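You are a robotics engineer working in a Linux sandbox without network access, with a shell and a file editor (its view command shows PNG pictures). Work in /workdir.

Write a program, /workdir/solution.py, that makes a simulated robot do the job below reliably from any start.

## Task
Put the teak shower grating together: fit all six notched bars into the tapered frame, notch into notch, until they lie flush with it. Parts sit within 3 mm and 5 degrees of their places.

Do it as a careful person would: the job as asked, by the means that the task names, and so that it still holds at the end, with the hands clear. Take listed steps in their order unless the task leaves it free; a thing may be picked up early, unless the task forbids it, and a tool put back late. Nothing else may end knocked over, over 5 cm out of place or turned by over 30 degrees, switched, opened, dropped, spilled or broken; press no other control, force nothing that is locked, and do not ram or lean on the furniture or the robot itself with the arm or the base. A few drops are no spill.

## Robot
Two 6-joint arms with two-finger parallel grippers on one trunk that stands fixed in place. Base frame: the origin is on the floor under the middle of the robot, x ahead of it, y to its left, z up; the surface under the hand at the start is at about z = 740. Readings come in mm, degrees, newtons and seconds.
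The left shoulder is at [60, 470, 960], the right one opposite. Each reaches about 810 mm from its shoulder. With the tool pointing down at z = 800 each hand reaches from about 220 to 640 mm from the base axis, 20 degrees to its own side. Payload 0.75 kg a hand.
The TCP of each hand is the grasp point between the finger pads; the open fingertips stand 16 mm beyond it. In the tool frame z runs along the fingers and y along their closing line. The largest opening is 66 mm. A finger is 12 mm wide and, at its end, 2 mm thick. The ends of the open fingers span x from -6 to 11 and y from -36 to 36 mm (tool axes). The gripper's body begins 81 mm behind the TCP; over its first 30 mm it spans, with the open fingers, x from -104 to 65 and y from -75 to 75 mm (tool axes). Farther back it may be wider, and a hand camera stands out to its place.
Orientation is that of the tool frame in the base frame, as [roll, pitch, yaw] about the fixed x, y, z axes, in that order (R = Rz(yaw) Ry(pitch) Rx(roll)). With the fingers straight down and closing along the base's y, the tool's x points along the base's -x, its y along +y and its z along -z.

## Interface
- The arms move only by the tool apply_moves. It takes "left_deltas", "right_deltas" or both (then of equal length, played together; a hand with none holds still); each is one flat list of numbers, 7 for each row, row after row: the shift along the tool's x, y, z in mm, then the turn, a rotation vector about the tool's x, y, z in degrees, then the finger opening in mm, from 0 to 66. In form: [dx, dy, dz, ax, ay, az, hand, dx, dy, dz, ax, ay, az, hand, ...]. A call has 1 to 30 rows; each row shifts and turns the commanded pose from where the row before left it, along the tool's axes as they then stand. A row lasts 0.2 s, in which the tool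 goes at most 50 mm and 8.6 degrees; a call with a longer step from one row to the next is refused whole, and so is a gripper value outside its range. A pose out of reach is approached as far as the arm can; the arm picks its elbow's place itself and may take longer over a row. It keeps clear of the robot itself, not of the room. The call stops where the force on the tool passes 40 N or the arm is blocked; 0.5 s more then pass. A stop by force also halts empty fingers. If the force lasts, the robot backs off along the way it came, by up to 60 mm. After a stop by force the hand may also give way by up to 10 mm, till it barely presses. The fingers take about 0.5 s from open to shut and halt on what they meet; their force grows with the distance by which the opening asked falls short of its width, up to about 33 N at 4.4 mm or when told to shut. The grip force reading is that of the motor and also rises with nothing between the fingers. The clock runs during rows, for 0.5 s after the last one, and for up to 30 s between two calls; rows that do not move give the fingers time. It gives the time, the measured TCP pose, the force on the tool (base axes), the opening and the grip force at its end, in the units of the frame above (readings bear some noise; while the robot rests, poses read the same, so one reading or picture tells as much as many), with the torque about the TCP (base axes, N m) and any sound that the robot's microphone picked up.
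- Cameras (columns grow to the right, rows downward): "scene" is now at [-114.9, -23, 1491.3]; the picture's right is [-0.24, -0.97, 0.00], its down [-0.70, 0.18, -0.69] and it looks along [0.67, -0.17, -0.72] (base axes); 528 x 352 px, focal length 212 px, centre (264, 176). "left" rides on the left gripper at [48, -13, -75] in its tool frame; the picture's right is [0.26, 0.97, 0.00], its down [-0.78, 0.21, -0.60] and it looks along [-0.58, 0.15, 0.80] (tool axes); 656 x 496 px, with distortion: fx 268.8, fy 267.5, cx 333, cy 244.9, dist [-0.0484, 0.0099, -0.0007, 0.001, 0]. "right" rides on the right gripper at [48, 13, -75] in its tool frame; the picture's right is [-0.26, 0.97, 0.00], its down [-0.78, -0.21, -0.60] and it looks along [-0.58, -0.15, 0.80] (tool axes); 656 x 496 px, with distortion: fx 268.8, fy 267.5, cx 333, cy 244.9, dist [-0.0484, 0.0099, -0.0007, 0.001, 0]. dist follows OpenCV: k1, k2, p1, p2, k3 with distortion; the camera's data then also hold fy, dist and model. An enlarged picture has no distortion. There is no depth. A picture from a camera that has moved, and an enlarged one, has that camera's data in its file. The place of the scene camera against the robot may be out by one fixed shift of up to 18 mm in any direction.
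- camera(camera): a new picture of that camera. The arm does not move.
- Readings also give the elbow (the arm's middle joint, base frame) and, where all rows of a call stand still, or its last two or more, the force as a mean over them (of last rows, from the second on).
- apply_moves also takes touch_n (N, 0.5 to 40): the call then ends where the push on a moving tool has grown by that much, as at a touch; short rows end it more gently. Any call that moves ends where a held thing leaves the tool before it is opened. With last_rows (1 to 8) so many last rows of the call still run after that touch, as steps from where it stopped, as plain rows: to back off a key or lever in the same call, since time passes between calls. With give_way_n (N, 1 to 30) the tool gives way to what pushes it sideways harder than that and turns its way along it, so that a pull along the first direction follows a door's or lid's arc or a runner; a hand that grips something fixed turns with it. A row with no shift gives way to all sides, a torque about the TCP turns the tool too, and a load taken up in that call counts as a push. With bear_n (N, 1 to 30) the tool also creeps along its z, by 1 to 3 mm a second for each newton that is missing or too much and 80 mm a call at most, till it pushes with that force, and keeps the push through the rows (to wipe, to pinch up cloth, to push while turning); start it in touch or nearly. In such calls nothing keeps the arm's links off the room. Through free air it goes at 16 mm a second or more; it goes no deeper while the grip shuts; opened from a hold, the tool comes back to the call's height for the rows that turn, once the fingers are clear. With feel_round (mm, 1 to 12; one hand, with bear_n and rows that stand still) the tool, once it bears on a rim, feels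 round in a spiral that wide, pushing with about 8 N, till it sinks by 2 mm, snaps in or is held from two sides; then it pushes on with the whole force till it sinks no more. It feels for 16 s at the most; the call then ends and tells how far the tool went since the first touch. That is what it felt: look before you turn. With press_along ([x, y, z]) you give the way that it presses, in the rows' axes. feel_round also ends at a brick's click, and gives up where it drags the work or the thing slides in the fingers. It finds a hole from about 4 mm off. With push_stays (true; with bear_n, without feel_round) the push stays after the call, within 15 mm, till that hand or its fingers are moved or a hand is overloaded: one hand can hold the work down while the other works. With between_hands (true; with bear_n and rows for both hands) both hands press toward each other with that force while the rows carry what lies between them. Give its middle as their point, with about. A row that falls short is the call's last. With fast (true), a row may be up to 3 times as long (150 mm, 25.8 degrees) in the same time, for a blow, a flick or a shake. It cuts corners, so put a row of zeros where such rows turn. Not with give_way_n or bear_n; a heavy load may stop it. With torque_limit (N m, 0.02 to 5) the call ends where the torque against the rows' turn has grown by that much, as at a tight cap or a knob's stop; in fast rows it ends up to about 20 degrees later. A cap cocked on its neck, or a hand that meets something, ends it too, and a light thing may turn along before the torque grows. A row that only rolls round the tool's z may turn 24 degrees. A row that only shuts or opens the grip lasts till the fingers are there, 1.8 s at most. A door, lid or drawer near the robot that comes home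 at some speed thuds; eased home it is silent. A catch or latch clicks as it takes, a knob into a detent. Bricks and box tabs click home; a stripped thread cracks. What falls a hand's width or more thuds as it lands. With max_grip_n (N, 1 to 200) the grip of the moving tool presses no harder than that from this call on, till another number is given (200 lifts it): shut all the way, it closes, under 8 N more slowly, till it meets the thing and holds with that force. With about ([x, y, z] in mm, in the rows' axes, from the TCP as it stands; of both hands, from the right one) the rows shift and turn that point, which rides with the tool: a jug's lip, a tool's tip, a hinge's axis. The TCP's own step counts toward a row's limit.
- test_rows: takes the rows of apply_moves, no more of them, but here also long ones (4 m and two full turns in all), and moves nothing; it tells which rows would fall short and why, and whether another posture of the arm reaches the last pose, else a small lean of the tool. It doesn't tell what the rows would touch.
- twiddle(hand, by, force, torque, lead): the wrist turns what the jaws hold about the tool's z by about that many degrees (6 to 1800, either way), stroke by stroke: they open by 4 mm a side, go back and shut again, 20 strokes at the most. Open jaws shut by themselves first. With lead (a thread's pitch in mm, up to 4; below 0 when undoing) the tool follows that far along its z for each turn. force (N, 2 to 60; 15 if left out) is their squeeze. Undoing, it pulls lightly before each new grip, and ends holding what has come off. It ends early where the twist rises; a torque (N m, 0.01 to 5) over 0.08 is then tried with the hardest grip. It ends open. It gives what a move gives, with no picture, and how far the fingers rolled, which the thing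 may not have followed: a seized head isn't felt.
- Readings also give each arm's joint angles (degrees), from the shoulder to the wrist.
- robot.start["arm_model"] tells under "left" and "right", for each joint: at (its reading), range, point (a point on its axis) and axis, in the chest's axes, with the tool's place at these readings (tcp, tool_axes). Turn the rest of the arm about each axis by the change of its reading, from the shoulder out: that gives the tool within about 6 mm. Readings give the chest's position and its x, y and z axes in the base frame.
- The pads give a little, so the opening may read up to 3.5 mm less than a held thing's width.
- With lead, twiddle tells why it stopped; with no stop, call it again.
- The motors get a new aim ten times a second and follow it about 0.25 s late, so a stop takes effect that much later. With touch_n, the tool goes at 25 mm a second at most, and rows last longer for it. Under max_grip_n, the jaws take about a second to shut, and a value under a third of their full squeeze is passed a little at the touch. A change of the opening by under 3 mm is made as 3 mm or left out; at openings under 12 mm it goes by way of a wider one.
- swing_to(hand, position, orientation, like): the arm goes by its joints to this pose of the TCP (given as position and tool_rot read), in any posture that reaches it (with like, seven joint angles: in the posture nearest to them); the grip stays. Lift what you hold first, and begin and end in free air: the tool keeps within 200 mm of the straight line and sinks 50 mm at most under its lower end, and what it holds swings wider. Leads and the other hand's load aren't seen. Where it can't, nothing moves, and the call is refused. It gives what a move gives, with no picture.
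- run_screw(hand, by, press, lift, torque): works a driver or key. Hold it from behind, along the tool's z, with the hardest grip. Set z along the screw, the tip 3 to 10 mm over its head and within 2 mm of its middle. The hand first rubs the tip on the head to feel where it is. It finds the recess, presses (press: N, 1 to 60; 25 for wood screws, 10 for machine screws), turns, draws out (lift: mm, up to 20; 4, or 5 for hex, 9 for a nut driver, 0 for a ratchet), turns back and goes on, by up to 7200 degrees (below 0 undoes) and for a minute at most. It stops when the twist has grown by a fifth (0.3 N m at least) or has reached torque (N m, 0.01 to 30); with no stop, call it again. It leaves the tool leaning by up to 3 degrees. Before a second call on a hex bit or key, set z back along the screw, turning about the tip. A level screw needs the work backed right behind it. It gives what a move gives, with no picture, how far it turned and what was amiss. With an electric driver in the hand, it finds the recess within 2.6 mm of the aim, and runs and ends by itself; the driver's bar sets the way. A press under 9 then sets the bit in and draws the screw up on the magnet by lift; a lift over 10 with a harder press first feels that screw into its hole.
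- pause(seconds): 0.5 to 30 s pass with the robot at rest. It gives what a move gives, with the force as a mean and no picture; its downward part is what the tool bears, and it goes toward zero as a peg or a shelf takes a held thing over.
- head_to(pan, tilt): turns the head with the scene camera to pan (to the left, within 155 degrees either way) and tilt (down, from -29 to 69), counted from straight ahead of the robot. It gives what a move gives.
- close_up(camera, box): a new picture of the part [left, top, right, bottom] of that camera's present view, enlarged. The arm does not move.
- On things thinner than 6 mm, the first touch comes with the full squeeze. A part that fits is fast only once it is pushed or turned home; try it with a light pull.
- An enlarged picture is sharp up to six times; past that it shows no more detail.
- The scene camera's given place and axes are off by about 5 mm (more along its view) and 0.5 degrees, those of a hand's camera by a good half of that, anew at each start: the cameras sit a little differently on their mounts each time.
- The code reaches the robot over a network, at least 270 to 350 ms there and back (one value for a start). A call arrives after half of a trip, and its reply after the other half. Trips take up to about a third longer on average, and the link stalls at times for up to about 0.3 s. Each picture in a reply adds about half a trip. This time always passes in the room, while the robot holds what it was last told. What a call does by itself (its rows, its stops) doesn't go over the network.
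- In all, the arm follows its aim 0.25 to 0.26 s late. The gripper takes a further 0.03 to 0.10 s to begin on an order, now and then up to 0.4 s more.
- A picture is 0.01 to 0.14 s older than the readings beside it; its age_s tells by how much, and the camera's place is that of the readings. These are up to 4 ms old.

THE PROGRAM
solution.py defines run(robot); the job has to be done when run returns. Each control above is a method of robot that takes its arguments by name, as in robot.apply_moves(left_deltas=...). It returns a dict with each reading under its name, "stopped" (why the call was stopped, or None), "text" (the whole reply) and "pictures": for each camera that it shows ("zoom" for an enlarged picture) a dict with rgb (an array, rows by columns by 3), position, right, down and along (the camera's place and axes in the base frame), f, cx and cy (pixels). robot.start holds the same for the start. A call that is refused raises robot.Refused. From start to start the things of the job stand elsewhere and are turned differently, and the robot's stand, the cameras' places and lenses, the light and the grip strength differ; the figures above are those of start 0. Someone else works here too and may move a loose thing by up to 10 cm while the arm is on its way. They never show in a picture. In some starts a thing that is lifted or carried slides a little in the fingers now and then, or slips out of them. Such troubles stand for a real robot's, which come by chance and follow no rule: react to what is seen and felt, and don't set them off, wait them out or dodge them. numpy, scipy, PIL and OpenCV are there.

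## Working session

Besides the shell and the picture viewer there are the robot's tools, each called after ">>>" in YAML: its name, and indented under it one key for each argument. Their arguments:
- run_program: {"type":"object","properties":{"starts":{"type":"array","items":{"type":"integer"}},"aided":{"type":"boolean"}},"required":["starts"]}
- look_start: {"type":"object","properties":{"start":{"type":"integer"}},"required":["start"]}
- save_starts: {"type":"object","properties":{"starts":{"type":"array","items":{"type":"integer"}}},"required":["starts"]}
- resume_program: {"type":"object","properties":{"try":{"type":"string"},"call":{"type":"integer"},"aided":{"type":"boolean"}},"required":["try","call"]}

Start 0 reads:
time_s: 0.0
left_position: [336.4, 111.5, 1020.5]
left_tool_rot: [179.5, -0.4, 179.9]
left_ft_force: [-0.4, 0.5, -1.0]
left_moment: [0.02, 0.01, 0.0]
left_finger_gap: 65.9
left_grip_force: 0.0
left_joint angles: [52.3, 19.2, 0.0, 71.6, 0.1, 89.9, 52.2]
left_elbow: [155.0, 348.1, 1223.9]
right_position: [358.2, -215.9, 1068.0]
right_tool_rot: [-179.6, -0.4, -179.9]
right_ft_force: [-0.6, 0.8, 0.1]
right_moment: [0.01, 0.0, 0.01]
right_finger_gap: 65.9
right_grip_force: 0.1
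right_joint angles: [40.4, 6.7, 0.0, 80.0, 0.0, 93.8, 40.3]
right_elbow: [132.2, -409.0, 1251.0]
chest position: [0.0, 0.1, 959.9]
chest axes: [[1.0, -0.0002, 0.0], [0.0002, 1.0, 0.0], [0.0, 0.0, 1.0]]
head pan, tilt: [-14.0, 46.5]
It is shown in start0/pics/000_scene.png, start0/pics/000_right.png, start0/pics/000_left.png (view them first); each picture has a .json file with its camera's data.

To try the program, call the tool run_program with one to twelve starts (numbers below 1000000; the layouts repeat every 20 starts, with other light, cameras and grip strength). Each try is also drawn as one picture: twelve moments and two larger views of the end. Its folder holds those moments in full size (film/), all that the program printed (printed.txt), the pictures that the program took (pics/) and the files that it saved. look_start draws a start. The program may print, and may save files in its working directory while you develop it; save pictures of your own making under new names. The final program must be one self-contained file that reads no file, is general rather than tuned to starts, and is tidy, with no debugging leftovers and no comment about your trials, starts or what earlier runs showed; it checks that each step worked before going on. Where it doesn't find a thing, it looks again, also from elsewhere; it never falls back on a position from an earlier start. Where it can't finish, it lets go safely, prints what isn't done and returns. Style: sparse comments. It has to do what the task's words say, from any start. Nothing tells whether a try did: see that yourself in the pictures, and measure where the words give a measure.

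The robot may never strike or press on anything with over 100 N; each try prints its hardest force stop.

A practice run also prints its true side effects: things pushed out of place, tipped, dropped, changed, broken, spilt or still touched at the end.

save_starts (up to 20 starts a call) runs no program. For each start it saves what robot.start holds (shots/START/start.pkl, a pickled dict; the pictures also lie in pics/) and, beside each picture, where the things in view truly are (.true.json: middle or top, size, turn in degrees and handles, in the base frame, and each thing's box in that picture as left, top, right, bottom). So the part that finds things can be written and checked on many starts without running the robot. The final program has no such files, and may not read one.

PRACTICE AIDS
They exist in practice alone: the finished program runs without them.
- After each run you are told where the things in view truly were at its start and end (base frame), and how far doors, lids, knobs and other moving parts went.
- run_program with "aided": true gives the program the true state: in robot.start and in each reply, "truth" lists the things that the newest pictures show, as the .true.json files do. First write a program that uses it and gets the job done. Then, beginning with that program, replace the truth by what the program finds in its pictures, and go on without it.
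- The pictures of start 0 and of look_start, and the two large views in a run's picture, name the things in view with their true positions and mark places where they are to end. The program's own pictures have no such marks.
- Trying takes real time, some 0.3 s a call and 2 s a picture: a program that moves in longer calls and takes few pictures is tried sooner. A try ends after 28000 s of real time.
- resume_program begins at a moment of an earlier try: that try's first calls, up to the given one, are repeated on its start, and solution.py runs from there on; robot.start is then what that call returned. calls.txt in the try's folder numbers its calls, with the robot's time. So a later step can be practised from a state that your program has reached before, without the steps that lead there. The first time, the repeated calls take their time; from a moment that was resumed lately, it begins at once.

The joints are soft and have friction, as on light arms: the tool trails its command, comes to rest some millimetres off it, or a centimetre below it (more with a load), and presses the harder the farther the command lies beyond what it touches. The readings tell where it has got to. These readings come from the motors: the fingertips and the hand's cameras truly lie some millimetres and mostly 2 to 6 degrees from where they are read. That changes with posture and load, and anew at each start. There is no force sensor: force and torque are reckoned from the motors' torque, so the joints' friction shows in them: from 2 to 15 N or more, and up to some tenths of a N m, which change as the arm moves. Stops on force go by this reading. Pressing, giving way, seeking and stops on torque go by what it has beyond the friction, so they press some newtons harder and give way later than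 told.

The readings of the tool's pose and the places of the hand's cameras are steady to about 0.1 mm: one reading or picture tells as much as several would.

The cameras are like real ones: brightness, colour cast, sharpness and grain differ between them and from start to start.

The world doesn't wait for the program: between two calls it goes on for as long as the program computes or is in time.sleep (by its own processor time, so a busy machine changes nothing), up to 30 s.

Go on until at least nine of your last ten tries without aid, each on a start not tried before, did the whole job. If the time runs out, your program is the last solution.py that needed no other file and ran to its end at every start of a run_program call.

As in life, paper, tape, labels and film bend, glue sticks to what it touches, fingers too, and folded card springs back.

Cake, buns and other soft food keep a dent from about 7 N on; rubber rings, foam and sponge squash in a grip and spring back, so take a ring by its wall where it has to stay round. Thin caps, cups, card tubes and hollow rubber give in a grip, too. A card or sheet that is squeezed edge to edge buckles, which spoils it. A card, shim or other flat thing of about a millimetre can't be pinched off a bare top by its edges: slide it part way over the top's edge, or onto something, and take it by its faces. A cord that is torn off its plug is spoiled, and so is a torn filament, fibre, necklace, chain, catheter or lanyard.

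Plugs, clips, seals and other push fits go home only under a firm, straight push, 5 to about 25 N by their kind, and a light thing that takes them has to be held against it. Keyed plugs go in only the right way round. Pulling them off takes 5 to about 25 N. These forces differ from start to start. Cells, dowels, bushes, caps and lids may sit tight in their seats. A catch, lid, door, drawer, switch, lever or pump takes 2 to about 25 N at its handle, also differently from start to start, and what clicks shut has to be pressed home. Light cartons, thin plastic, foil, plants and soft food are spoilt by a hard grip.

```bash
cd /workdir; ls -laR . | head -50; cat start0/pics/*.json; nproc; free -g; python3 -c "import sys,cv2,scipy,numpy;print(sys.version,cv2.__version__,scipy.__version__,numpy.__version__)"
```

```text
.:
total 16
drwxr-xr-x  4 agent agent 4096 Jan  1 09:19 .
drwxr-xr-x 22 root  root  4096 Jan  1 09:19 ..
drwxr-xr-x  2 agent agent 4096 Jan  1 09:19 pics
drwxr-xr-x  3 agent agent 4096 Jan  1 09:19 start0

./pics:
total 8
drwxr-xr-x 2 agent agent 4096 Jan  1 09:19 .
drwxr-xr-x 4 agent agent 4096 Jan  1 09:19 ..

./start0:
total 12
drwxr-xr-x 3 agent agent 4096 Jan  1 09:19 .
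drwxr-xr-x 4 agent agent 4096 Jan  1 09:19 ..
drwxr-xr-x 2 agent agent 4096 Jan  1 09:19 pics

./start0/pics:
total 1236
drwxr-xr-x 2 agent agent   4096 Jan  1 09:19 .
drwxr-xr-x 3 agent agent   4096 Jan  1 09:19 ..
-rw-r--r-- 1 agent agent    273 Jan  1  1970 000_left.json
-rw-r--r-- 1 agent agent 450856 Jan  1  1970 000_left.png
-rw-r--r-- 1 agent agent    276 Jan  1  1970 000_right.json
-rw-r--r-- 1 agent agent 455737 Jan  1  1970 000_right.png
-rw-r--r-- 1 agent agent    196 Jan  1  1970 000_scene.json
-rw-r--r-- 1 agent agent 328929 Jan  1  1970 000_scene.png
{"position": [287.7, 98.7, 1096.0], "right": [-0.2547, 0.9669, 0.0095], "down": [0.7801, 0.1996, 0.5929], "along": [0.5714, 0.1584, -0.8052], "f": 268.8, "cx": 333.0, "cy": 244.9, "fy": 267.5, "dist": [-0.0484, 0.0099, -0.0007, 0.001, 0], "model": "radial", "age_s": 0.045}{"position": [310.2, -202.3, 1142.5], "right": [0.2554, 0.9668, -0.0091], "down": [0.7803, -0.2005, 0.5924], "along": [0.571, -0.1585, -0.8056], "f": 268.8, "cx": 333.0, "cy": 244.9, "fy": 267.5, "dist": [-0.0484, 0.0099, -0.0007, 0.001, 0], "model": "radial", "age_s": 0.032}{"position": [-114.9, -23.0, 1491.3], "right": [-0.2425, -0.9702, 0.0], "down": [-0.7034, 0.1758, -0.6888], "along": [0.6682, -0.167, -0.725], "f": 211.9, "cx": 264.0, "cy": 176.0, "age_s": 0.044}2
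               total        used        free      shared  buff/cache   available
Mem:               3           0           3           0           0           3
Swap:              0           0           0
3.13.15 (main, Aug  5 2026, 12:25:43) [GCC 15.3.0] 4.12.0 1.16.1 2.3.5
```

View /workdir/start0/pics/000_scene.png

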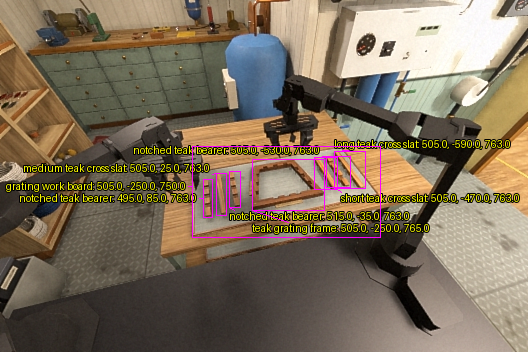

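View /workdir/start0/pics/000_right.png

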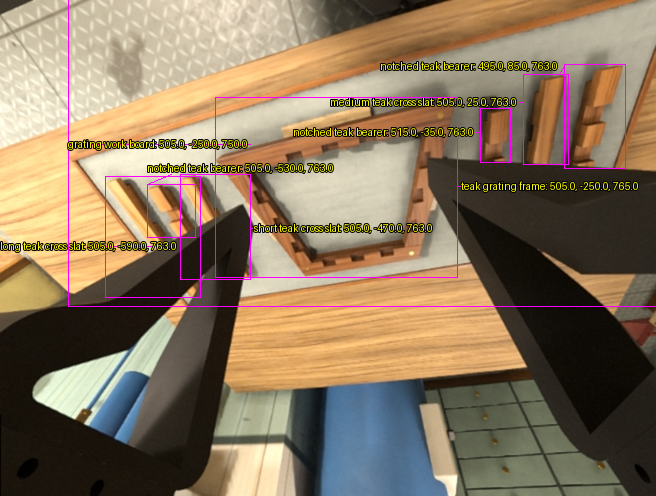

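View /workdir/start0/pics/000_left.png

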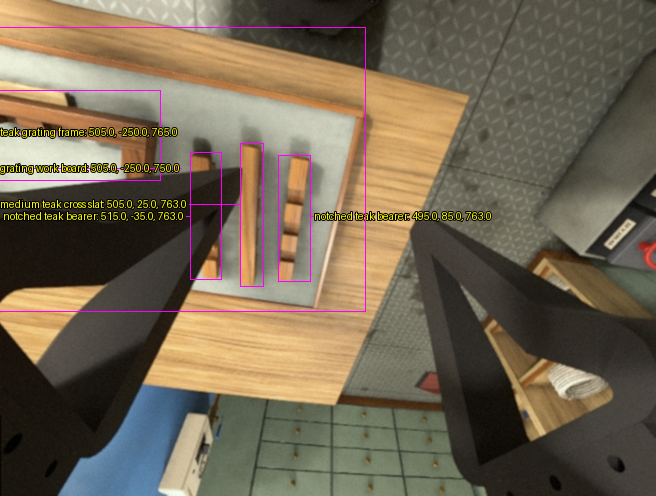

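>>> save_starts:
  starts: [0,1,2,3,4,5,6,7,8,9,10,11,12,13,14,15,16,17,18,19]

```text
shots/0: start.pkl, pics/000_scene.true.json, pics/000_right.true.json, pics/000_left.true.json
shots/1: start.pkl, pics/000_scene.true.json, pics/000_right.true.json, pics/000_left.true.json
shots/2: start.pkl, pics/000_scene.true.json, pics/000_right.true.json, pics/000_left.true.json
shots/3: start.pkl, pics/000_scene.true.json, pics/000_right.true.json, pics/000_left.true.json
shots/4: start.pkl, pics/000_scene.true.json, pics/000_right.true.json, pics/000_left.true.json
shots/5: start.pkl, pics/000_scene.true.json, pics/000_right.true.json, pics/000_left.true.json
shots/6: start.pkl, pics/000_scene.true.json, pics/000_right.true.json, pics/000_left.true.json
shots/7: start.pkl, pics/000_scene.true.json, pics/000_right.true.json, pics/000_left.true.json
shots/8: start.pkl, pics/000_scene.true.json, pics/000_right.true.json, pics/000_left.true.json
shots/9: start.pkl, pics/000_scene.true.json, pics/000_right.true.json, pics/000_left.true.json
shots/10: start.pkl, pics/000_scene.true.json, pics/000_right.true.json, pics/000_left.true.json
shots/11: start.pkl, pics/000_scene.true.json, pics/000_right.true.json, pics/000_left.true.json
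shots/12: start.pkl, pics/000_scene.true.json, pics/000_right.true.json, pics/000_left.true.json
shots/13: start.pkl, pics/000_scene.true.json, pics/000_right.true.json, pics/000_left.true.json
shots/14: start.pkl, pics/000_scene.true.json, pics/000_right.true.json, pics/000_left.true.json
shots/15: start.pkl, pics/000_scene.true.json, pics/000_right.true.json, pics/000_left.true.json
shots/16: start.pkl, pics/000_scene.true.json, pics/000_right.true.json, pics/000_left.true.json
shots/17: start.pkl, pics/000_scene.true.json, pics/000_right.true.json, pics/000_left.true.json
shots/18: start.pkl, pics/000_scene.true.json, pics/000_right.true.json, pics/000_left.true.json
shots/19: start.pkl, pics/000_scene.true.json, pics/000_right.true.json, pics/000_left.true.json
```

>>> look_start:
  start: 1

```text
time_s: 0.0
left_position: [381.5, 242.6, 1021.2]
left_tool_rot: [179.6, -0.6, 180.0]
left_ft_force: [0.3, 0.2, -0.2]
left_moment: [0.03, 0.01, 0.01]
left_finger_gap: 66.1
left_grip_force: 0.0
left_joint angles: [35.3, 7.4, 0.0, 88.1, 0.0, 85.3, 35.2]
left_elbow: [139.8, 413.1, 1250.1]
right_position: [273.4, -96.6, 1062.8]
right_tool_rot: [-179.3, -0.3, 180.0]
right_ft_force: [-0.2, -0.2, -0.1]
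right_moment: [0.0, 0.02, -0.01]
right_finger_gap: 66.1
right_grip_force: 0.1
right_joint angles: [60.3, 14.8, 0.0, 70.0, -0.1, 96.0, 60.2]
right_elbow: [126.0, -353.9, 1235.0]
chest position: [-0.2, 0.0, 959.9]
chest axes: [[1.0, -0.0002, 0.0], [0.0002, 1.0, 0.0], [0.0, 0.0, 1.0]]
head pan, tilt: [-12.0, 56.2]
pictures: runs/002_start1/pics/000_scene.png, runs/002_start1/pics/000_right.png, runs/002_start1/pics/000_left.png
```

```bash
cd /workdir; cat shots/0/pics/000_scene.true.json; echo; python3 -c "
import pickle
d=pickle.load(open('shots/0/start.pkl','rb'))
for k,v in d.items():
    if k=='pictures':
        for c,p in v.items(): print(c,{a:(b if a!='rgb' else b.shape) for a,b in p.items()})
    else: print(k,repr(v))
"; ls -R runs shots/0
```

```text
{"time_s": 0.0, "things": [{"name": "notched teak bearer", "centre": [495.0, 85.0, 763.0], "size": [22.0, 201.0, 22.0], "yaw": -90.0, "tilt": 0, "foot_top_z": [752.0, 774.0], "box": [203, 179, 212, 217]}, {"name": "notched teak bearer", "centre": [505.0, -530.0, 763.0], "size": [22.0, 201.0, 22.0], "yaw": -90.0, "tilt": 0, "foot_top_z": [752.0, 774.0], "box": [326, 156, 350, 187]}, {"name": "notched teak bearer", "centre": [515.0, -35.0, 763.0], "size": [22.0, 201.0, 22.0], "yaw": -90.0, "tilt": 0, "foot_top_z": [752.0, 774.0], "box": [229, 171, 240, 207]}, {"name": "long teak cross slat", "centre": [505.0, -590.0, 763.0], "size": [253.0, 22.0, 22.0], "yaw": 0.0, "tilt": 0, "foot_top_z": [752.0, 774.0], "box": [334, 151, 365, 188]}, {"name": "medium teak cross slat", "centre": [505.0, 25.0, 763.0], "size": [228.0, 22.0, 22.0], "yaw": 180.0, "tilt": 0, "foot_top_z": [752.0, 774.0], "box": [216, 173, 226, 215]}, {"name": "short teak cross slat", "centre": [505.0, -470.0, 763.0], "size": [203.0, 22.0, 22.0], "yaw": 180.0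, "tilt": 0, "foot_top_z": [752.0, 774.0], "box": [314, 157, 337, 189]}, {"name": "teak grating frame", "centre": [505.0, -250.0, 765.0], "size": [320.0, 234.0, 26.0], "yaw": -90.0, "tilt": 0, "foot_top_z": [752.0, 778.0], "box": [252, 159, 324, 210]}, {"name": "grating work board", "centre": [505.0, -250.0, 750.0], "size": [800.0, 350.0, 20.0], "yaw": -90.0, "tilt": 0, "foot_top_z": [740.0, 760.0], "box": [192, 146, 380, 237]}]}
stopped None
text 'time_s: 0.0\nleft_position: [336.4, 111.5, 1020.5]\nleft_tool_rot: [179.5, -0.4, 179.9]\nleft_ft_force: [-0.4, 0.5, -1.0]\nleft_moment: [0.02, 0.01, 0.0]\nleft_finger_gap: 65.9\nleft_grip_force: 0.0\nleft_joint angles: [52.3, 19.2, 0.0, 71.6, 0.1, 89.9, 52.2]\nleft_elbow: [155.0, 348.1, 1223.9]\nright_position: [358.2, -215.9, 1068.0]\nright_tool_rot: [-179.6, -0.4, -179.9]\nright_ft_force: [-0.6, 0.8, 0.1]\nright_moment: [0.01, 0.0, 0.01]\nright_finger_gap: 65.9\nright_grip_force: 0.1\nright_joint angles: [40.4, 6.7, 0.0, 80.0, 0.0, 93.8, 40.3]\nright_elbow: [132.2, -409.0, 1251.0]\nchest position: [0.0, 0.1, 959.9]\nchest axes: [[1.0, -0.0002, 0.0], [0.0002, 1.0, 0.0], [0.0, 0.0, 1.0]]\nhead pan, tilt: [-14.0, 46.5]'
time_s 0.0
left_position [336.4, 111.5, 1020.5]
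left_tool_rot [179.5, -0.4, 179.9]
left_ft_force [-0.4, 0.5, -1.0]
left_moment [0.02, 0.01, 0.0]
left_finger_gap 65.9
left_grip_force 0.0
left_joint angles [52.3, 19.2, 0.0, 71.6, 0.1, 89.9, 52.2]
left_elbow [155.0, 348.1, 1223.9]
right_position [358.2, -215.9, 1068.0]
right_tool_rot [-179.6, -0.4, -179.9]
right_ft_force [-0.6, 0.8, 0.1]
right_moment [0.01, 0.0, 0.01]
right_finger_gap 65.9
right_grip_force 0.1
right_joint angles [40.4, 6.7, 0.0, 80.0, 0.0, 93.8, 40.3]
right_elbow [132.2, -409.0, 1251.0]
chest position [0.0, 0.1, 959.9]
chest axes [[1.0, -0.0002, 0.0], [0.0002, 1.0, 0.0], [0.0, 0.0, 1.0]]
head pan, tilt [-14.0, 46.5]
scene {'position': array([-114.9,  -23. , 1491.3]), 'right': array([-0.2425, -0.9702,  0.    ]), 'down': array([-0.7034,  0.1758, -0.6888]), 'along': array([ 0.6682, -0.167 , -0.725 ]), 'f': 211.9, 'cx': 264.0, 'cy': 176.0, 'age_s': 0.044, 'rgb': (352, 528, 3)}
right {'position': array([ 310.2, -202.3, 1142.5]), 'right': array([ 0.2554,  0.9668, -0.0091]), 'down': array([ 0.7803, -0.2005,  0.5924]), 'along': array([ 0.571 , -0.1585, -0.8056]), 'f': 268.8, 'cx': 333.0, 'cy': 244.9, 'fy': 267.5, 'dist': array([-0.0484,  0.0099, -0.0007,  0.001 ,  0.    ]), 'model': 'radial', 'age_s': 0.032, 'rgb': (496, 656, 3)}
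left {'position': array([ 287.7,   98.7, 1096. ]), 'right': array([-0.2547,  0.9669,  0.0095]), 'down': array([0.7801, 0.1996, 0.5929]), 'along': array([ 0.5714,  0.1584, -0.8052]), 'f': 268.8, 'cx': 333.0, 'cy': 244.9, 'fy': 267.5, 'dist': array([-0.0484,  0.0099, -0.0007,  0.001 ,  0.    ]), 'model': 'radial', 'age_s': 0.045, 'rgb': (496, 656, 3)}
arm_model {'left': {'at': [52.33, 19.16, 0.0, 71.58, 0.05, 89.91, 52.23], 'range': [[-175.0, 175.0], [-104.0, 70.0], [0.0, 0.0], [2.0, 178.0], [-175.0, 175.0], [-105.0, 126.0], [-175.0, 175.0]], 'point': [[60.0, 470.0, -48.0], [60.0, 470.0, 0.0], [60.0, 470.0, 0.0], [154.5, 347.5, 263.8], [276.7, 189.2, 261.3], [337.8, 110.1, 260.0], [337.0, 111.0, 155.2]], 'axis': [[0.0, 0.0, -1.0], [0.7916, 0.6111, 0.0], [0.0, 0.0, 0.0], [0.7916, 0.6111, 0.0], [-0.611, 0.7915, 0.0129], [0.7916, 0.6111, -0.0009], [0.0076, -0.0084, 0.9999]], 'slides': [False, False, False, False, False, False, False], 'tcp': [336.4, 111.8, 60.3], 'tool_axes': [[-1.0, 0.001, 0.0069], [0.001, 1.0, 0.0084], [-0.0069, 0.0084, -0.9999]]}, 'right': {'at': [40.42, 6.75, 0.0, 80.04, 0.0, 93.83, 40.3], 'range': [[-175.0, 175.0], [-104.0, 70.0], [0.0, 0.0], [2.0, 178.0], [-175.0, 175.0], [-105.0, 126.0], [-175.0, 175.0]], 'point': [[60.0, -470.0, -48.1], [60.0, -470.0, 0.0], [60.0, -470.0, 0.0], [131.9, -408.8, 290.9], [283.9, -279.3, 302.1], [359.9, -214.6, 307.7], [359.0, -215.3, 203.0]], 'axis': [[0.0, 0.0, 1.0], [-0.6484, 0.7613, 0.0], [0.0, 0.0, 0.0], [-0.6484, 0.7613, 0.0], [0.7601, 0.6473, 0.056], [-0.6484, 0.7613, 0.0], [-0.0083, -0.007, -0.9999]], 'slides': [False, False, False, False, False, False, False], 'tcp': [358.3, -216.0, 108.0], 'tool_axes': [[-1.0, -0.0012, 0.0075], [-0.0012, 1.0, -0.007], [-0.0075, -0.007, -0.9999]]}}
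runs:
002_start1

runs/002_start1:
pics

runs/002_start1/pics:
000_left.json
000_left.png
000_right.json
000_right.png
000_scene.json
000_scene.png

shots/0:
pics
start.pkl

shots/0/pics:
000_left.json
000_left.png
000_left.true.json
000_right.json
000_right.png
000_right.true.json
000_scene.json
000_scene.png
000_scene.true.json
```

View /workdir/runs/002_start1/pics/000_scene.png

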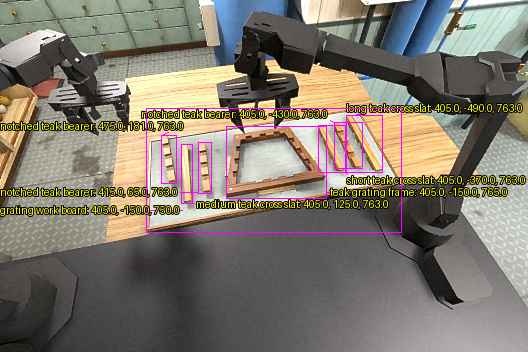

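```bash
cd /workdir; python3 -c "
import json,pickle
for s in range(20):
    T={}
    d=pickle.load(open(f'shots/{s}/start.pkl','rb'))
    print('---',s,d['left_position'],d['right_position'],d['head pan, tilt'],d['pictures']['scene']['position'],d['pictures']['scene']['f'],d['pictures']['left']['f'],d['pictures']['right']['f'])
    for t in json.load(open(f'shots/{s}/pics/000_scene.true.json'))['things']:
        print('  ',t['name'].ljust(26),t['centre'],t['size'],t['yaw'],t['tilt'],[ (k,v) for k,v in t.items() if k not in ('name','centre','size','yaw','tilt','box','foot_top_z')])
"
```

```text
--- 0 [336.4, 111.5, 1020.5] [358.2, -215.9, 1068.0] [-14.0, 46.5] [-114.9  -23.  1491.3] 211.9 268.8 268.8
   notched teak bearer        [495.0, 85.0, 763.0] [22.0, 201.0, 22.0] -90.0 0 []
   notched teak bearer        [505.0, -530.0, 763.0] [22.0, 201.0, 22.0] -90.0 0 []
   notched teak bearer        [515.0, -35.0, 763.0] [22.0, 201.0, 22.0] -90.0 0 []
   long teak cross slat       [505.0, -590.0, 763.0] [253.0, 22.0, 22.0] 0.0 0 []
   medium teak cross slat     [505.0, 25.0, 763.0] [228.0, 22.0, 22.0] 180.0 0 []
   short teak cross slat      [505.0, -470.0, 763.0] [203.0, 22.0, 22.0] 180.0 0 []
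   teak grating frame         [505.0, -250.0, 765.0] [320.0, 234.0, 26.0] -90.0 0 []
   grating work board         [505.0, -250.0, 750.0] [800.0, 350.0, 20.0] -90.0 0 []
--- 1 [381.5, 242.6, 1021.2] [273.4, -96.6, 1062.8] [-12.0, 56.2] [-126.   -17.2 1476.2] 265.9 268.8 268.8
   notched teak bearer        [475.0, 181.0, 763.0] [22.0, 201.0, 22.0] 97.0 0 []
   notched teak bearer        [405.0, -430.0, 763.0] [22.0, 201.0, 22.0] -90.0 0 []
   notched teak bearer        [415.0, 65.0, 763.0] [22.0, 201.0, 22.0] -90.0 0 []
   long teak cross slat       [405.0, -490.0, 763.0] [253.0, 22.0, 22.0] 0.0 0 []
   medium teak cross slat     [405.0, 125.0, 763.0] [228.0, 22.0, 22.0] 180.0 0 []
   short teak cross slat      [405.0, -370.0, 763.0] [203.0, 22.0, 22.0] 180.0 0 []
   teak grating frame         [405.0, -150.0, 765.0] [320.0, 234.0, 26.0] -90.0 0 []
   grating work board         [405.0, -150.0, 750.0] [800.0, 350.0, 20.0] -90.0 0 []
--- 2 [367.3, 200.4, 1021.5] [277.7, -84.5, 1077.6] [-5.5, 42.4] [-108.2   -9.5 1498.3] 220.7 268.8 268.8
   notched teak bearer        [455.0, 177.0, 763.0] [22.0, 201.0, 22.0] -83.0 0 []
   notched teak bearer        [334.0, -420.0, 763.0] [22.0, 201.0, 22.0] 83.0 0 []
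   notched teak bearer        [415.0, 65.0, 763.0] [22.0, 201.0, 22.0] -90.0 0 []
   long teak cross slat       [405.0, -490.0, 763.0] [253.0, 22.0, 22.0] 0.0 0 []
   medium teak cross slat     [405.0, 125.0, 763.0] [228.0, 22.0, 22.0] 180.0 0 []
   short teak cross slat      [405.0, -370.0, 763.0] [203.0, 22.0, 22.0] 180.0 0 []
   teak grating frame         [405.0, -150.0, 765.0] [320.0, 234.0, 26.0] -90.0 0 []
   grating work board         [405.0, -150.0, 750.0] [800.0, 350.0, 20.0] -90.0 0 []
--- 3 [264.9, 118.6, 1071.9] [273.4, -97.9, 1072.9] [-10.9, 54.6] [-123.5  -16.1 1478.5] 220.8 268.8 268.8
   notched teak bearer        [395.0, 135.0, 763.0] [22.0, 201.0, 22.0] -90.0 0 []
   notched teak bearer        [405.0, -480.0, 763.0] [22.0, 201.0, 22.0] -90.0 0 []
   notched teak bearer        [415.0, 15.0, 763.0] [22.0, 201.0, 22.0] -90.0 0 []
   long teak cross slat       [405.0, -540.0, 763.0] [253.0, 22.0, 22.0] 0.0 0 []
   medium teak cross slat     [405.0, 75.0, 763.0] [228.0, 22.0, 22.0] 180.0 0 []
   short teak cross slat      [405.0, -420.0, 763.0] [203.0, 22.0, 22.0] 180.0 0 []
   teak grating frame         [405.0, -200.0, 765.0] [320.0, 234.0, 26.0] -90.0 0 []
   grating work board         [405.0, -200.0, 750.0] [800.0, 350.0, 20.0] -90.0 0 []
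--- 4 [373.9, 186.7, 996.7] [341.5, -91.6, 969.4] [-0.4, 48.9] [-1.1480e+02 -6.0000e-01  1.4875e+03] 203.4 268.8 268.8
   notched teak bearer        [395.0, 185.0, 763.0] [22.0, 201.0, 22.0] -90.0 0 []
   notched teak bearer        [405.0, -430.0, 763.0] [22.0, 201.0, 22.0] -90.0 0 []
   notched teak bearer        [415.0, 65.0, 763.0] [22.0, 201.0, 22.0] -90.0 0 []
   long teak cross slat       [415.0, -505.0, 763.0] [253.0, 22.0, 22.0] 175.0 0 []
   medium teak cross slat     [405.0, 125.0, 763.0] [228.0, 22.0, 22.0] 180.0 0 []
   short teak cross slat      [405.0, -370.0, 763.0] [203.0, 22.0, 22.0] 180.0 0 []
   teak grating frame         [405.0, -150.0, 765.0] [320.0, 234.0, 26.0] -90.0 0 []
   grating work board         [405.0, -150.0, 750.0] [800.0, 350.0, 20.0] -90.0 0 []
--- 5 [322.9, 146.6, 1038.7] [272.7, -98.9, 1078.3] [-17.8, 50.7] [-121.3  -27.5 1484.5] 239.5 268.8 268.8
   notched teak bearer        [421.0, 166.0, 763.0] [22.0, 201.0, 22.0] -80.0 0 []
   notched teak bearer        [405.0, -480.0, 763.0] [22.0, 201.0, 22.0] -90.0 0 []
   notched teak bearer        [415.0, 15.0, 763.0] [22.0, 201.0, 22.0] -90.0 0 []
   long teak cross slat       [405.0, -540.0, 763.0] [253.0, 22.0, 22.0] 0.0 0 []
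   medium teak cross slat     [356.0, 81.0, 763.0] [228.0, 22.0, 22.0] -168.0 0 []
   short teak cross slat      [405.0, -420.0, 763.0] [203.0, 22.0, 22.0] 180.0 0 []
   teak grating frame         [405.0, -200.0, 765.0] [320.0, 234.0, 26.0] -90.0 0 []
   grating work board         [405.0, -200.0, 750.0] [800.0, 350.0, 20.0] -90.0 0 []
--- 6 [379.6, 241.7, 1050.6] [346.5, -72.6, 1018.1] [-19.7, 55.4] [-128.   -28.3 1477.4] 207.9 268.8 268.8
   notched teak bearer        [445.0, 185.0, 763.0] [22.0, 201.0, 22.0] -90.0 0 []
   notched teak bearer        [455.0, -430.0, 763.0] [22.0, 201.0, 22.0] -90.0 0 []
   notched teak bearer        [465.0, 65.0, 763.0] [22.0, 201.0, 22.0] -90.0 0 []
   long teak cross slat       [455.0, -490.0, 763.0] [253.0, 22.0, 22.0] 0.0 0 []
   medium teak cross slat     [455.0, 125.0, 763.0] [228.0, 22.0, 22.0] 180.0 0 []
   short teak cross slat      [409.0, -358.0, 763.0] [203.0, 22.0, 22.0] 175.0 0 []
   teak grating frame         [455.0, -150.0, 765.0] [320.0, 234.0, 26.0] -90.0 0 []
   grating work board         [455.0, -150.0, 750.0] [800.0, 350.0, 20.0] -90.0 0 []
--- 7 [346.8, 234.5, 1030.5] [352.9, -28.5, 968.2] [-9.8, 50.3] [-117.8  -15.3 1485.2] 216.0 268.8 268.8
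   notched teak bearer        [395.0, 235.0, 763.0] [22.0, 201.0, 22.0] -90.0 0 []
   notched teak bearer        [405.0, -380.0, 763.0] [22.0, 201.0, 22.0] -90.0 0 []
   notched teak bearer        [415.0, 115.0, 763.0] [22.0, 201.0, 22.0] -90.0 0 []
   long teak cross slat       [405.0, -440.0, 763.0] [253.0, 22.0, 22.0] 0.0 0 []
   medium teak cross slat     [405.0, 175.0, 763.0] [228.0, 22.0, 22.0] 180.0 0 []
   short teak cross slat      [405.0, -320.0, 763.0] [203.0, 22.0, 22.0] 180.0 0 []
   teak grating frame         [405.0, -100.0, 765.0] [320.0, 234.0, 26.0] -90.0 0 []
   grating work board         [405.0, -100.0, 750.0] [800.0, 350.0, 20.0] -90.0 0 []
--- 8 [266.8, 114.6, 1069.5] [263.6, -121.2, 1093.4] [-20.9, 59.5] [-134.   -27.9 1471.6] 206.1 268.8 268.8
   notched teak bearer        [470.0, 146.0, 763.0] [22.0, 201.0, 22.0] -69.0 0 []
   notched teak bearer        [405.0, -480.0, 763.0] [22.0, 201.0, 22.0] -90.0 0 []
   notched teak bearer        [391.0, 18.0, 763.0] [22.0, 201.0, 22.0] -90.0 0 []
   long teak cross slat       [442.0, -579.0, 763.0] [253.0, 22.0, 22.0] 0.0 0 []
   medium teak cross slat     [405.0, 75.0, 763.0] [228.0, 22.0, 22.0] 180.0 0 []
   short teak cross slat      [405.0, -420.0, 763.0] [203.0, 22.0, 22.0] 180.0 0 []
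   teak grating frame         [405.0, -200.0, 765.0] [320.0, 234.0, 26.0] -90.0 0 []
   grating work board         [405.0, -200.0, 750.0] [800.0, 350.0, 20.0] -90.0 0 []
--- 9 [315.6, 160.6, 1069.2] [275.5, -90.9, 1074.0] [-16.6, 49.4] [-119.3  -26.2 1486.5] 213.6 268.8 268.8
   notched teak bearer        [395.0, 185.0, 763.0] [22.0, 201.0, 22.0] -90.0 0 []
   notched teak bearer        [405.0, -430.0, 763.0] [22.0, 201.0, 22.0] -90.0 0 []
   notched teak bearer        [415.0, 65.0, 763.0] [22.0, 201.0, 22.0] -90.0 0 []
   long teak cross slat       [405.0, -490.0, 763.0] [253.0, 22.0, 22.0] 0.0 0 []
   medium teak cross slat     [405.0, 125.0, 763.0] [228.0, 22.0, 22.0] 180.0 0 []
   short teak cross slat      [405.0, -370.0, 763.0] [203.0, 22.0, 22.0] 180.0 0 []
   teak grating frame         [405.0, -150.0, 765.0] [320.0, 234.0, 26.0] -90.0 0 []
   grating work board         [405.0, -150.0, 750.0] [800.0, 350.0, 20.0] -90.0 0 []
--- 10 [399.7, 285.7, 1015.1] [271.5, -102.6, 1068.7] [-17.9, 46.0] [-116.2  -29.3 1492.2] 229.8 268.8 268.8
   notched teak bearer        [343.0, 175.0, 763.0] [22.0, 201.0, 22.0] -86.0 0 []
   notched teak bearer        [405.0, -430.0, 763.0] [22.0, 201.0, 22.0] -90.0 0 []
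   notched teak bearer        [415.0, 65.0, 763.0] [22.0, 201.0, 22.0] -90.0 0 []
   long teak cross slat       [405.0, -490.0, 763.0] [253.0, 22.0, 22.0] 0.0 0 []
   medium teak cross slat     [405.0, 125.0, 763.0] [228.0, 22.0, 22.0] 180.0 0 []
   short teak cross slat      [405.0, -370.0, 763.0] [203.0, 22.0, 22.0] 180.0 0 []
   teak grating frame         [405.0, -150.0, 765.0] [320.0, 234.0, 26.0] -90.0 0 []
   grating work board         [405.0, -150.0, 750.0] [800.0, 350.0, 20.0] -90.0 0 []
--- 11 [312.2, 167.5, 1071.4] [340.8, -94.3, 969.8] [-12.8, 46.9] [-114.9  -20.9 1490.7] 216.2 268.8 268.8
   notched teak bearer        [445.0, 185.0, 763.0] [22.0, 201.0, 22.0] -90.0 0 []
   notched teak bearer        [455.0, -430.0, 763.0] [22.0, 201.0, 22.0] -90.0 0 []
   notched teak bearer        [465.0, 65.0, 763.0] [22.0, 201.0, 22.0] -90.0 0 []
   long teak cross slat       [455.0, -490.0, 763.0] [253.0, 22.0, 22.0] 0.0 0 []
   medium teak cross slat     [435.0, 121.0, 763.0] [228.0, 22.0, 22.0] -1.0 0 []
   short teak cross slat      [455.0, -370.0, 763.0] [203.0, 22.0, 22.0] 180.0 0 []
   teak grating frame         [455.0, -150.0, 765.0] [320.0, 234.0, 26.0] -90.0 0 []
   grating work board         [455.0, -150.0, 750.0] [800.0, 350.0, 20.0] -90.0 0 []
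--- 12 [343.3, 239.3, 1080.4] [351.4, -44.4, 1025.4] [-0.7, 45.6] [-1.1110e+02 -1.1000e+00  1.4929e+03] 203.8 268.8 268.8
   notched teak bearer        [395.0, 235.0, 763.0] [22.0, 201.0, 22.0] -90.0 0 []
   notched teak bearer        [405.0, -380.0, 763.0] [22.0, 201.0, 22.0] -90.0 0 []
   notched teak bearer        [415.0, 115.0, 763.0] [22.0, 201.0, 22.0] -90.0 0 []
   long teak cross slat       [405.0, -440.0, 763.0] [253.0, 22.0, 22.0] 0.0 0 []
   medium teak cross slat     [405.0, 175.0, 763.0] [228.0, 22.0, 22.0] 180.0 0 []
   short teak cross slat      [405.0, -320.0, 763.0] [203.0, 22.0, 22.0] 180.0 0 []
   teak grating frame         [405.0, -100.0, 765.0] [320.0, 234.0, 26.0] -90.0 0 []
   grating work board         [405.0, -100.0, 750.0] [800.0, 350.0, 20.0] -90.0 0 []
--- 13 [456.5, 306.9, 1000.1] [396.1, -133.4, 969.6] [-1.0, 49.6] [-115.7   -1.6 1486.2] 226.7 268.8 268.8
   notched teak bearer        [473.0, 195.0, 763.0] [22.0, 201.0, 22.0] 82.0 0 []
   notched teak bearer        [405.0, -430.0, 763.0] [22.0, 201.0, 22.0] -90.0 0 []
   notched teak bearer        [415.0, 65.0, 763.0] [22.0, 201.0, 22.0] -90.0 0 []
   long teak cross slat       [405.0, -490.0, 763.0] [253.0, 22.0, 22.0] 0.0 0 []
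   medium teak cross slat     [405.0, 125.0, 763.0] [228.0, 22.0, 22.0] 180.0 0 []
   short teak cross slat      [405.0, -370.0, 763.0] [203.0, 22.0, 22.0] 180.0 0 []
   teak grating frame         [405.0, -150.0, 765.0] [320.0, 234.0, 26.0] -90.0 0 []
   grating work board         [405.0, -150.0, 750.0] [800.0, 350.0, 20.0] -90.0 0 []
--- 14 [446.3, 328.1, 1002.3] [349.0, -55.9, 968.6] [-6.7, 54.4] [-122.3  -10.  1478.9] 238.6 268.8 268.8
   notched teak bearer        [445.0, 235.0, 763.0] [22.0, 201.0, 22.0] -90.0 0 []
   notched teak bearer        [455.0, -380.0, 763.0] [22.0, 201.0, 22.0] -90.0 0 []
   notched teak bearer        [465.0, 115.0, 763.0] [22.0, 201.0, 22.0] -90.0 0 []
   long teak cross slat       [455.0, -440.0, 763.0] [253.0, 22.0, 22.0] 0.0 0 []
   medium teak cross slat     [455.0, 175.0, 763.0] [228.0, 22.0, 22.0] 180.0 0 []
   short teak cross slat      [455.0, -320.0, 763.0] [203.0, 22.0, 22.0] -180.0 0 []
   teak grating frame         [455.0, -100.0, 765.0] [320.0, 234.0, 26.0] -90.0 0 []
   grating work board         [455.0, -100.0, 750.0] [800.0, 350.0, 20.0] -90.0 0 []
--- 15 [356.1, 218.5, 1000.4] [339.7, -101.2, 1039.6] [-22.7, 59.9] [-135.4  -29.9 1471.1] 263.5 268.8 268.8
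   notched teak bearer        [395.0, 185.0, 763.0] [22.0, 201.0, 22.0] -90.0 0 []
   notched teak bearer        [405.0, -430.0, 763.0] [22.0, 201.0, 22.0] -90.0 0 []
   notched teak bearer        [415.0, 65.0, 763.0] [22.0, 201.0, 22.0] -90.0 0 []
   long teak cross slat       [405.0, -490.0, 763.0] [253.0, 22.0, 22.0] 0.0 0 []
   medium teak cross slat     [405.0, 125.0, 763.0] [228.0, 22.0, 22.0] 180.0 0 []
   short teak cross slat      [405.0, -370.0, 763.0] [203.0, 22.0, 22.0] -180.0 0 []
   teak grating frame         [405.0, -150.0, 765.0] [320.0, 234.0, 26.0] -90.0 0 []
   grating work board         [405.0, -150.0, 750.0] [800.0, 350.0, 20.0] -90.0 0 []
--- 16 [307.0, 176.7, 1095.2] [342.2, -92.3, 1034.4] [-13.7, 54.3] [-124.   -20.3 1479. ] 212.2 268.8 268.8
   notched teak bearer        [395.0, 185.0, 763.0] [22.0, 201.0, 22.0] -90.0 0 []
   notched teak bearer        [405.0, -430.0, 763.0] [22.0, 201.0, 22.0] -90.0 0 []
   notched teak bearer        [415.0, 65.0, 763.0] [22.0, 201.0, 22.0] -90.0 0 []
   long teak cross slat       [405.0, -490.0, 763.0] [253.0, 22.0, 22.0] 0.0 0 []
   medium teak cross slat     [384.0, 111.0, 763.0] [228.0, 22.0, 22.0] 178.0 0 []
   short teak cross slat      [405.0, -370.0, 763.0] [203.0, 22.0, 22.0] 180.0 0 []
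   teak grating frame         [405.0, -150.0, 765.0] [320.0, 234.0, 26.0] -90.0 0 []
   grating work board         [405.0, -150.0, 750.0] [800.0, 350.0, 20.0] -90.0 0 []
--- 17 [348.0, 232.6, 1028.0] [331.8, -123.9, 1017.5] [-5.3, 52.2] [-119.2   -8.1 1482.2] 244.1 268.8 268.8
   notched teak bearer        [411.0, 204.0, 763.0] [22.0, 201.0, 22.0] -88.0 0 []
   notched teak bearer        [520.0, -528.0, 763.0] [22.0, 201.0, 22.0] -89.0 0 []
   notched teak bearer        [465.0, 65.0, 763.0] [22.0, 201.0, 22.0] -90.0 0 []
   long teak cross slat       [455.0, -490.0, 763.0] [253.0, 22.0, 22.0] 0.0 0 []
   medium teak cross slat     [455.0, 125.0, 763.0] [228.0, 22.0, 22.0] 180.0 0 []
   short teak cross slat      [455.0, -370.0, 763.0] [203.0, 22.0, 22.0] 180.0 0 []
   teak grating frame         [455.0, -150.0, 765.0] [320.0, 234.0, 26.0] -90.0 0 []
   grating work board         [455.0, -150.0, 750.0] [800.0, 350.0, 20.0] -90.0 0 []
--- 18 [361.0, 211.4, 1017.2] [345.5, -74.6, 969.7] [-11.5, 50.2] [-118.2  -18.1 1485.4] 248.6 268.8 268.8
   notched teak bearer        [445.0, 185.0, 763.0] [22.0, 201.0, 22.0] -90.0 0 []
   notched teak bearer        [455.0, -430.0, 763.0] [22.0, 201.0, 22.0] -90.0 0 []
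   notched teak bearer        [465.0, 65.0, 763.0] [22.0, 201.0, 22.0] -90.0 0 []
   long teak cross slat       [455.0, -490.0, 763.0] [253.0, 22.0, 22.0] 0.0 0 []
   medium teak cross slat     [455.0, 125.0, 763.0] [228.0, 22.0, 22.0] 180.0 0 []
   short teak cross slat      [455.0, -370.0, 763.0] [203.0, 22.0, 22.0] -180.0 0 []
   teak grating frame         [455.0, -150.0, 765.0] [320.0, 234.0, 26.0] -90.0 0 []
   grating work board         [455.0, -150.0, 750.0] [800.0, 350.0, 20.0] -90.0 0 []
--- 19 [369.3, 197.0, 1028.2] [274.1, -95.8, 1066.3] [-14.6, 52.6] [-122.2  -22.  1481.6] 206.1 268.8 268.8
   notched teak bearer        [408.0, 142.0, 763.0] [22.0, 201.0, 22.0] -95.0 0 []
   notched teak bearer        [455.0, -480.0, 763.0] [22.0, 201.0, 22.0] -90.0 0 []
   notched teak bearer        [465.0, 15.0, 763.0] [22.0, 201.0, 22.0] -90.0 0 []
   long teak cross slat       [455.0, -540.0, 763.0] [253.0, 22.0, 22.0] 0.0 0 []
   medium teak cross slat     [455.0, 75.0, 763.0] [228.0, 22.0, 22.0] 180.0 0 []
   short teak cross slat      [455.0, -420.0, 763.0] [203.0, 22.0, 22.0] 180.0 0 []
   teak grating frame         [455.0, -200.0, 765.0] [320.0, 234.0, 26.0] -90.0 0 []
   grating work board         [455.0, -200.0, 750.0] [800.0, 350.0, 20.0] -90.0 0 []
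```

```bash
cd /workdir; mkdir -p tmp; python3 -c "
import cv2,numpy as np
ims=[cv2.imread(f'shots/{s}/pics/000_scene.png') for s in range(20)]
for k in range(2):
  a=ims[k*9:k*9+9]
  cv2.imwrite(f'tmp/m{k}.png',np.vstack([np.hstack(a[i*3:i*3+3]) for i in range(3)]))
"
```

```text
(no output)
```

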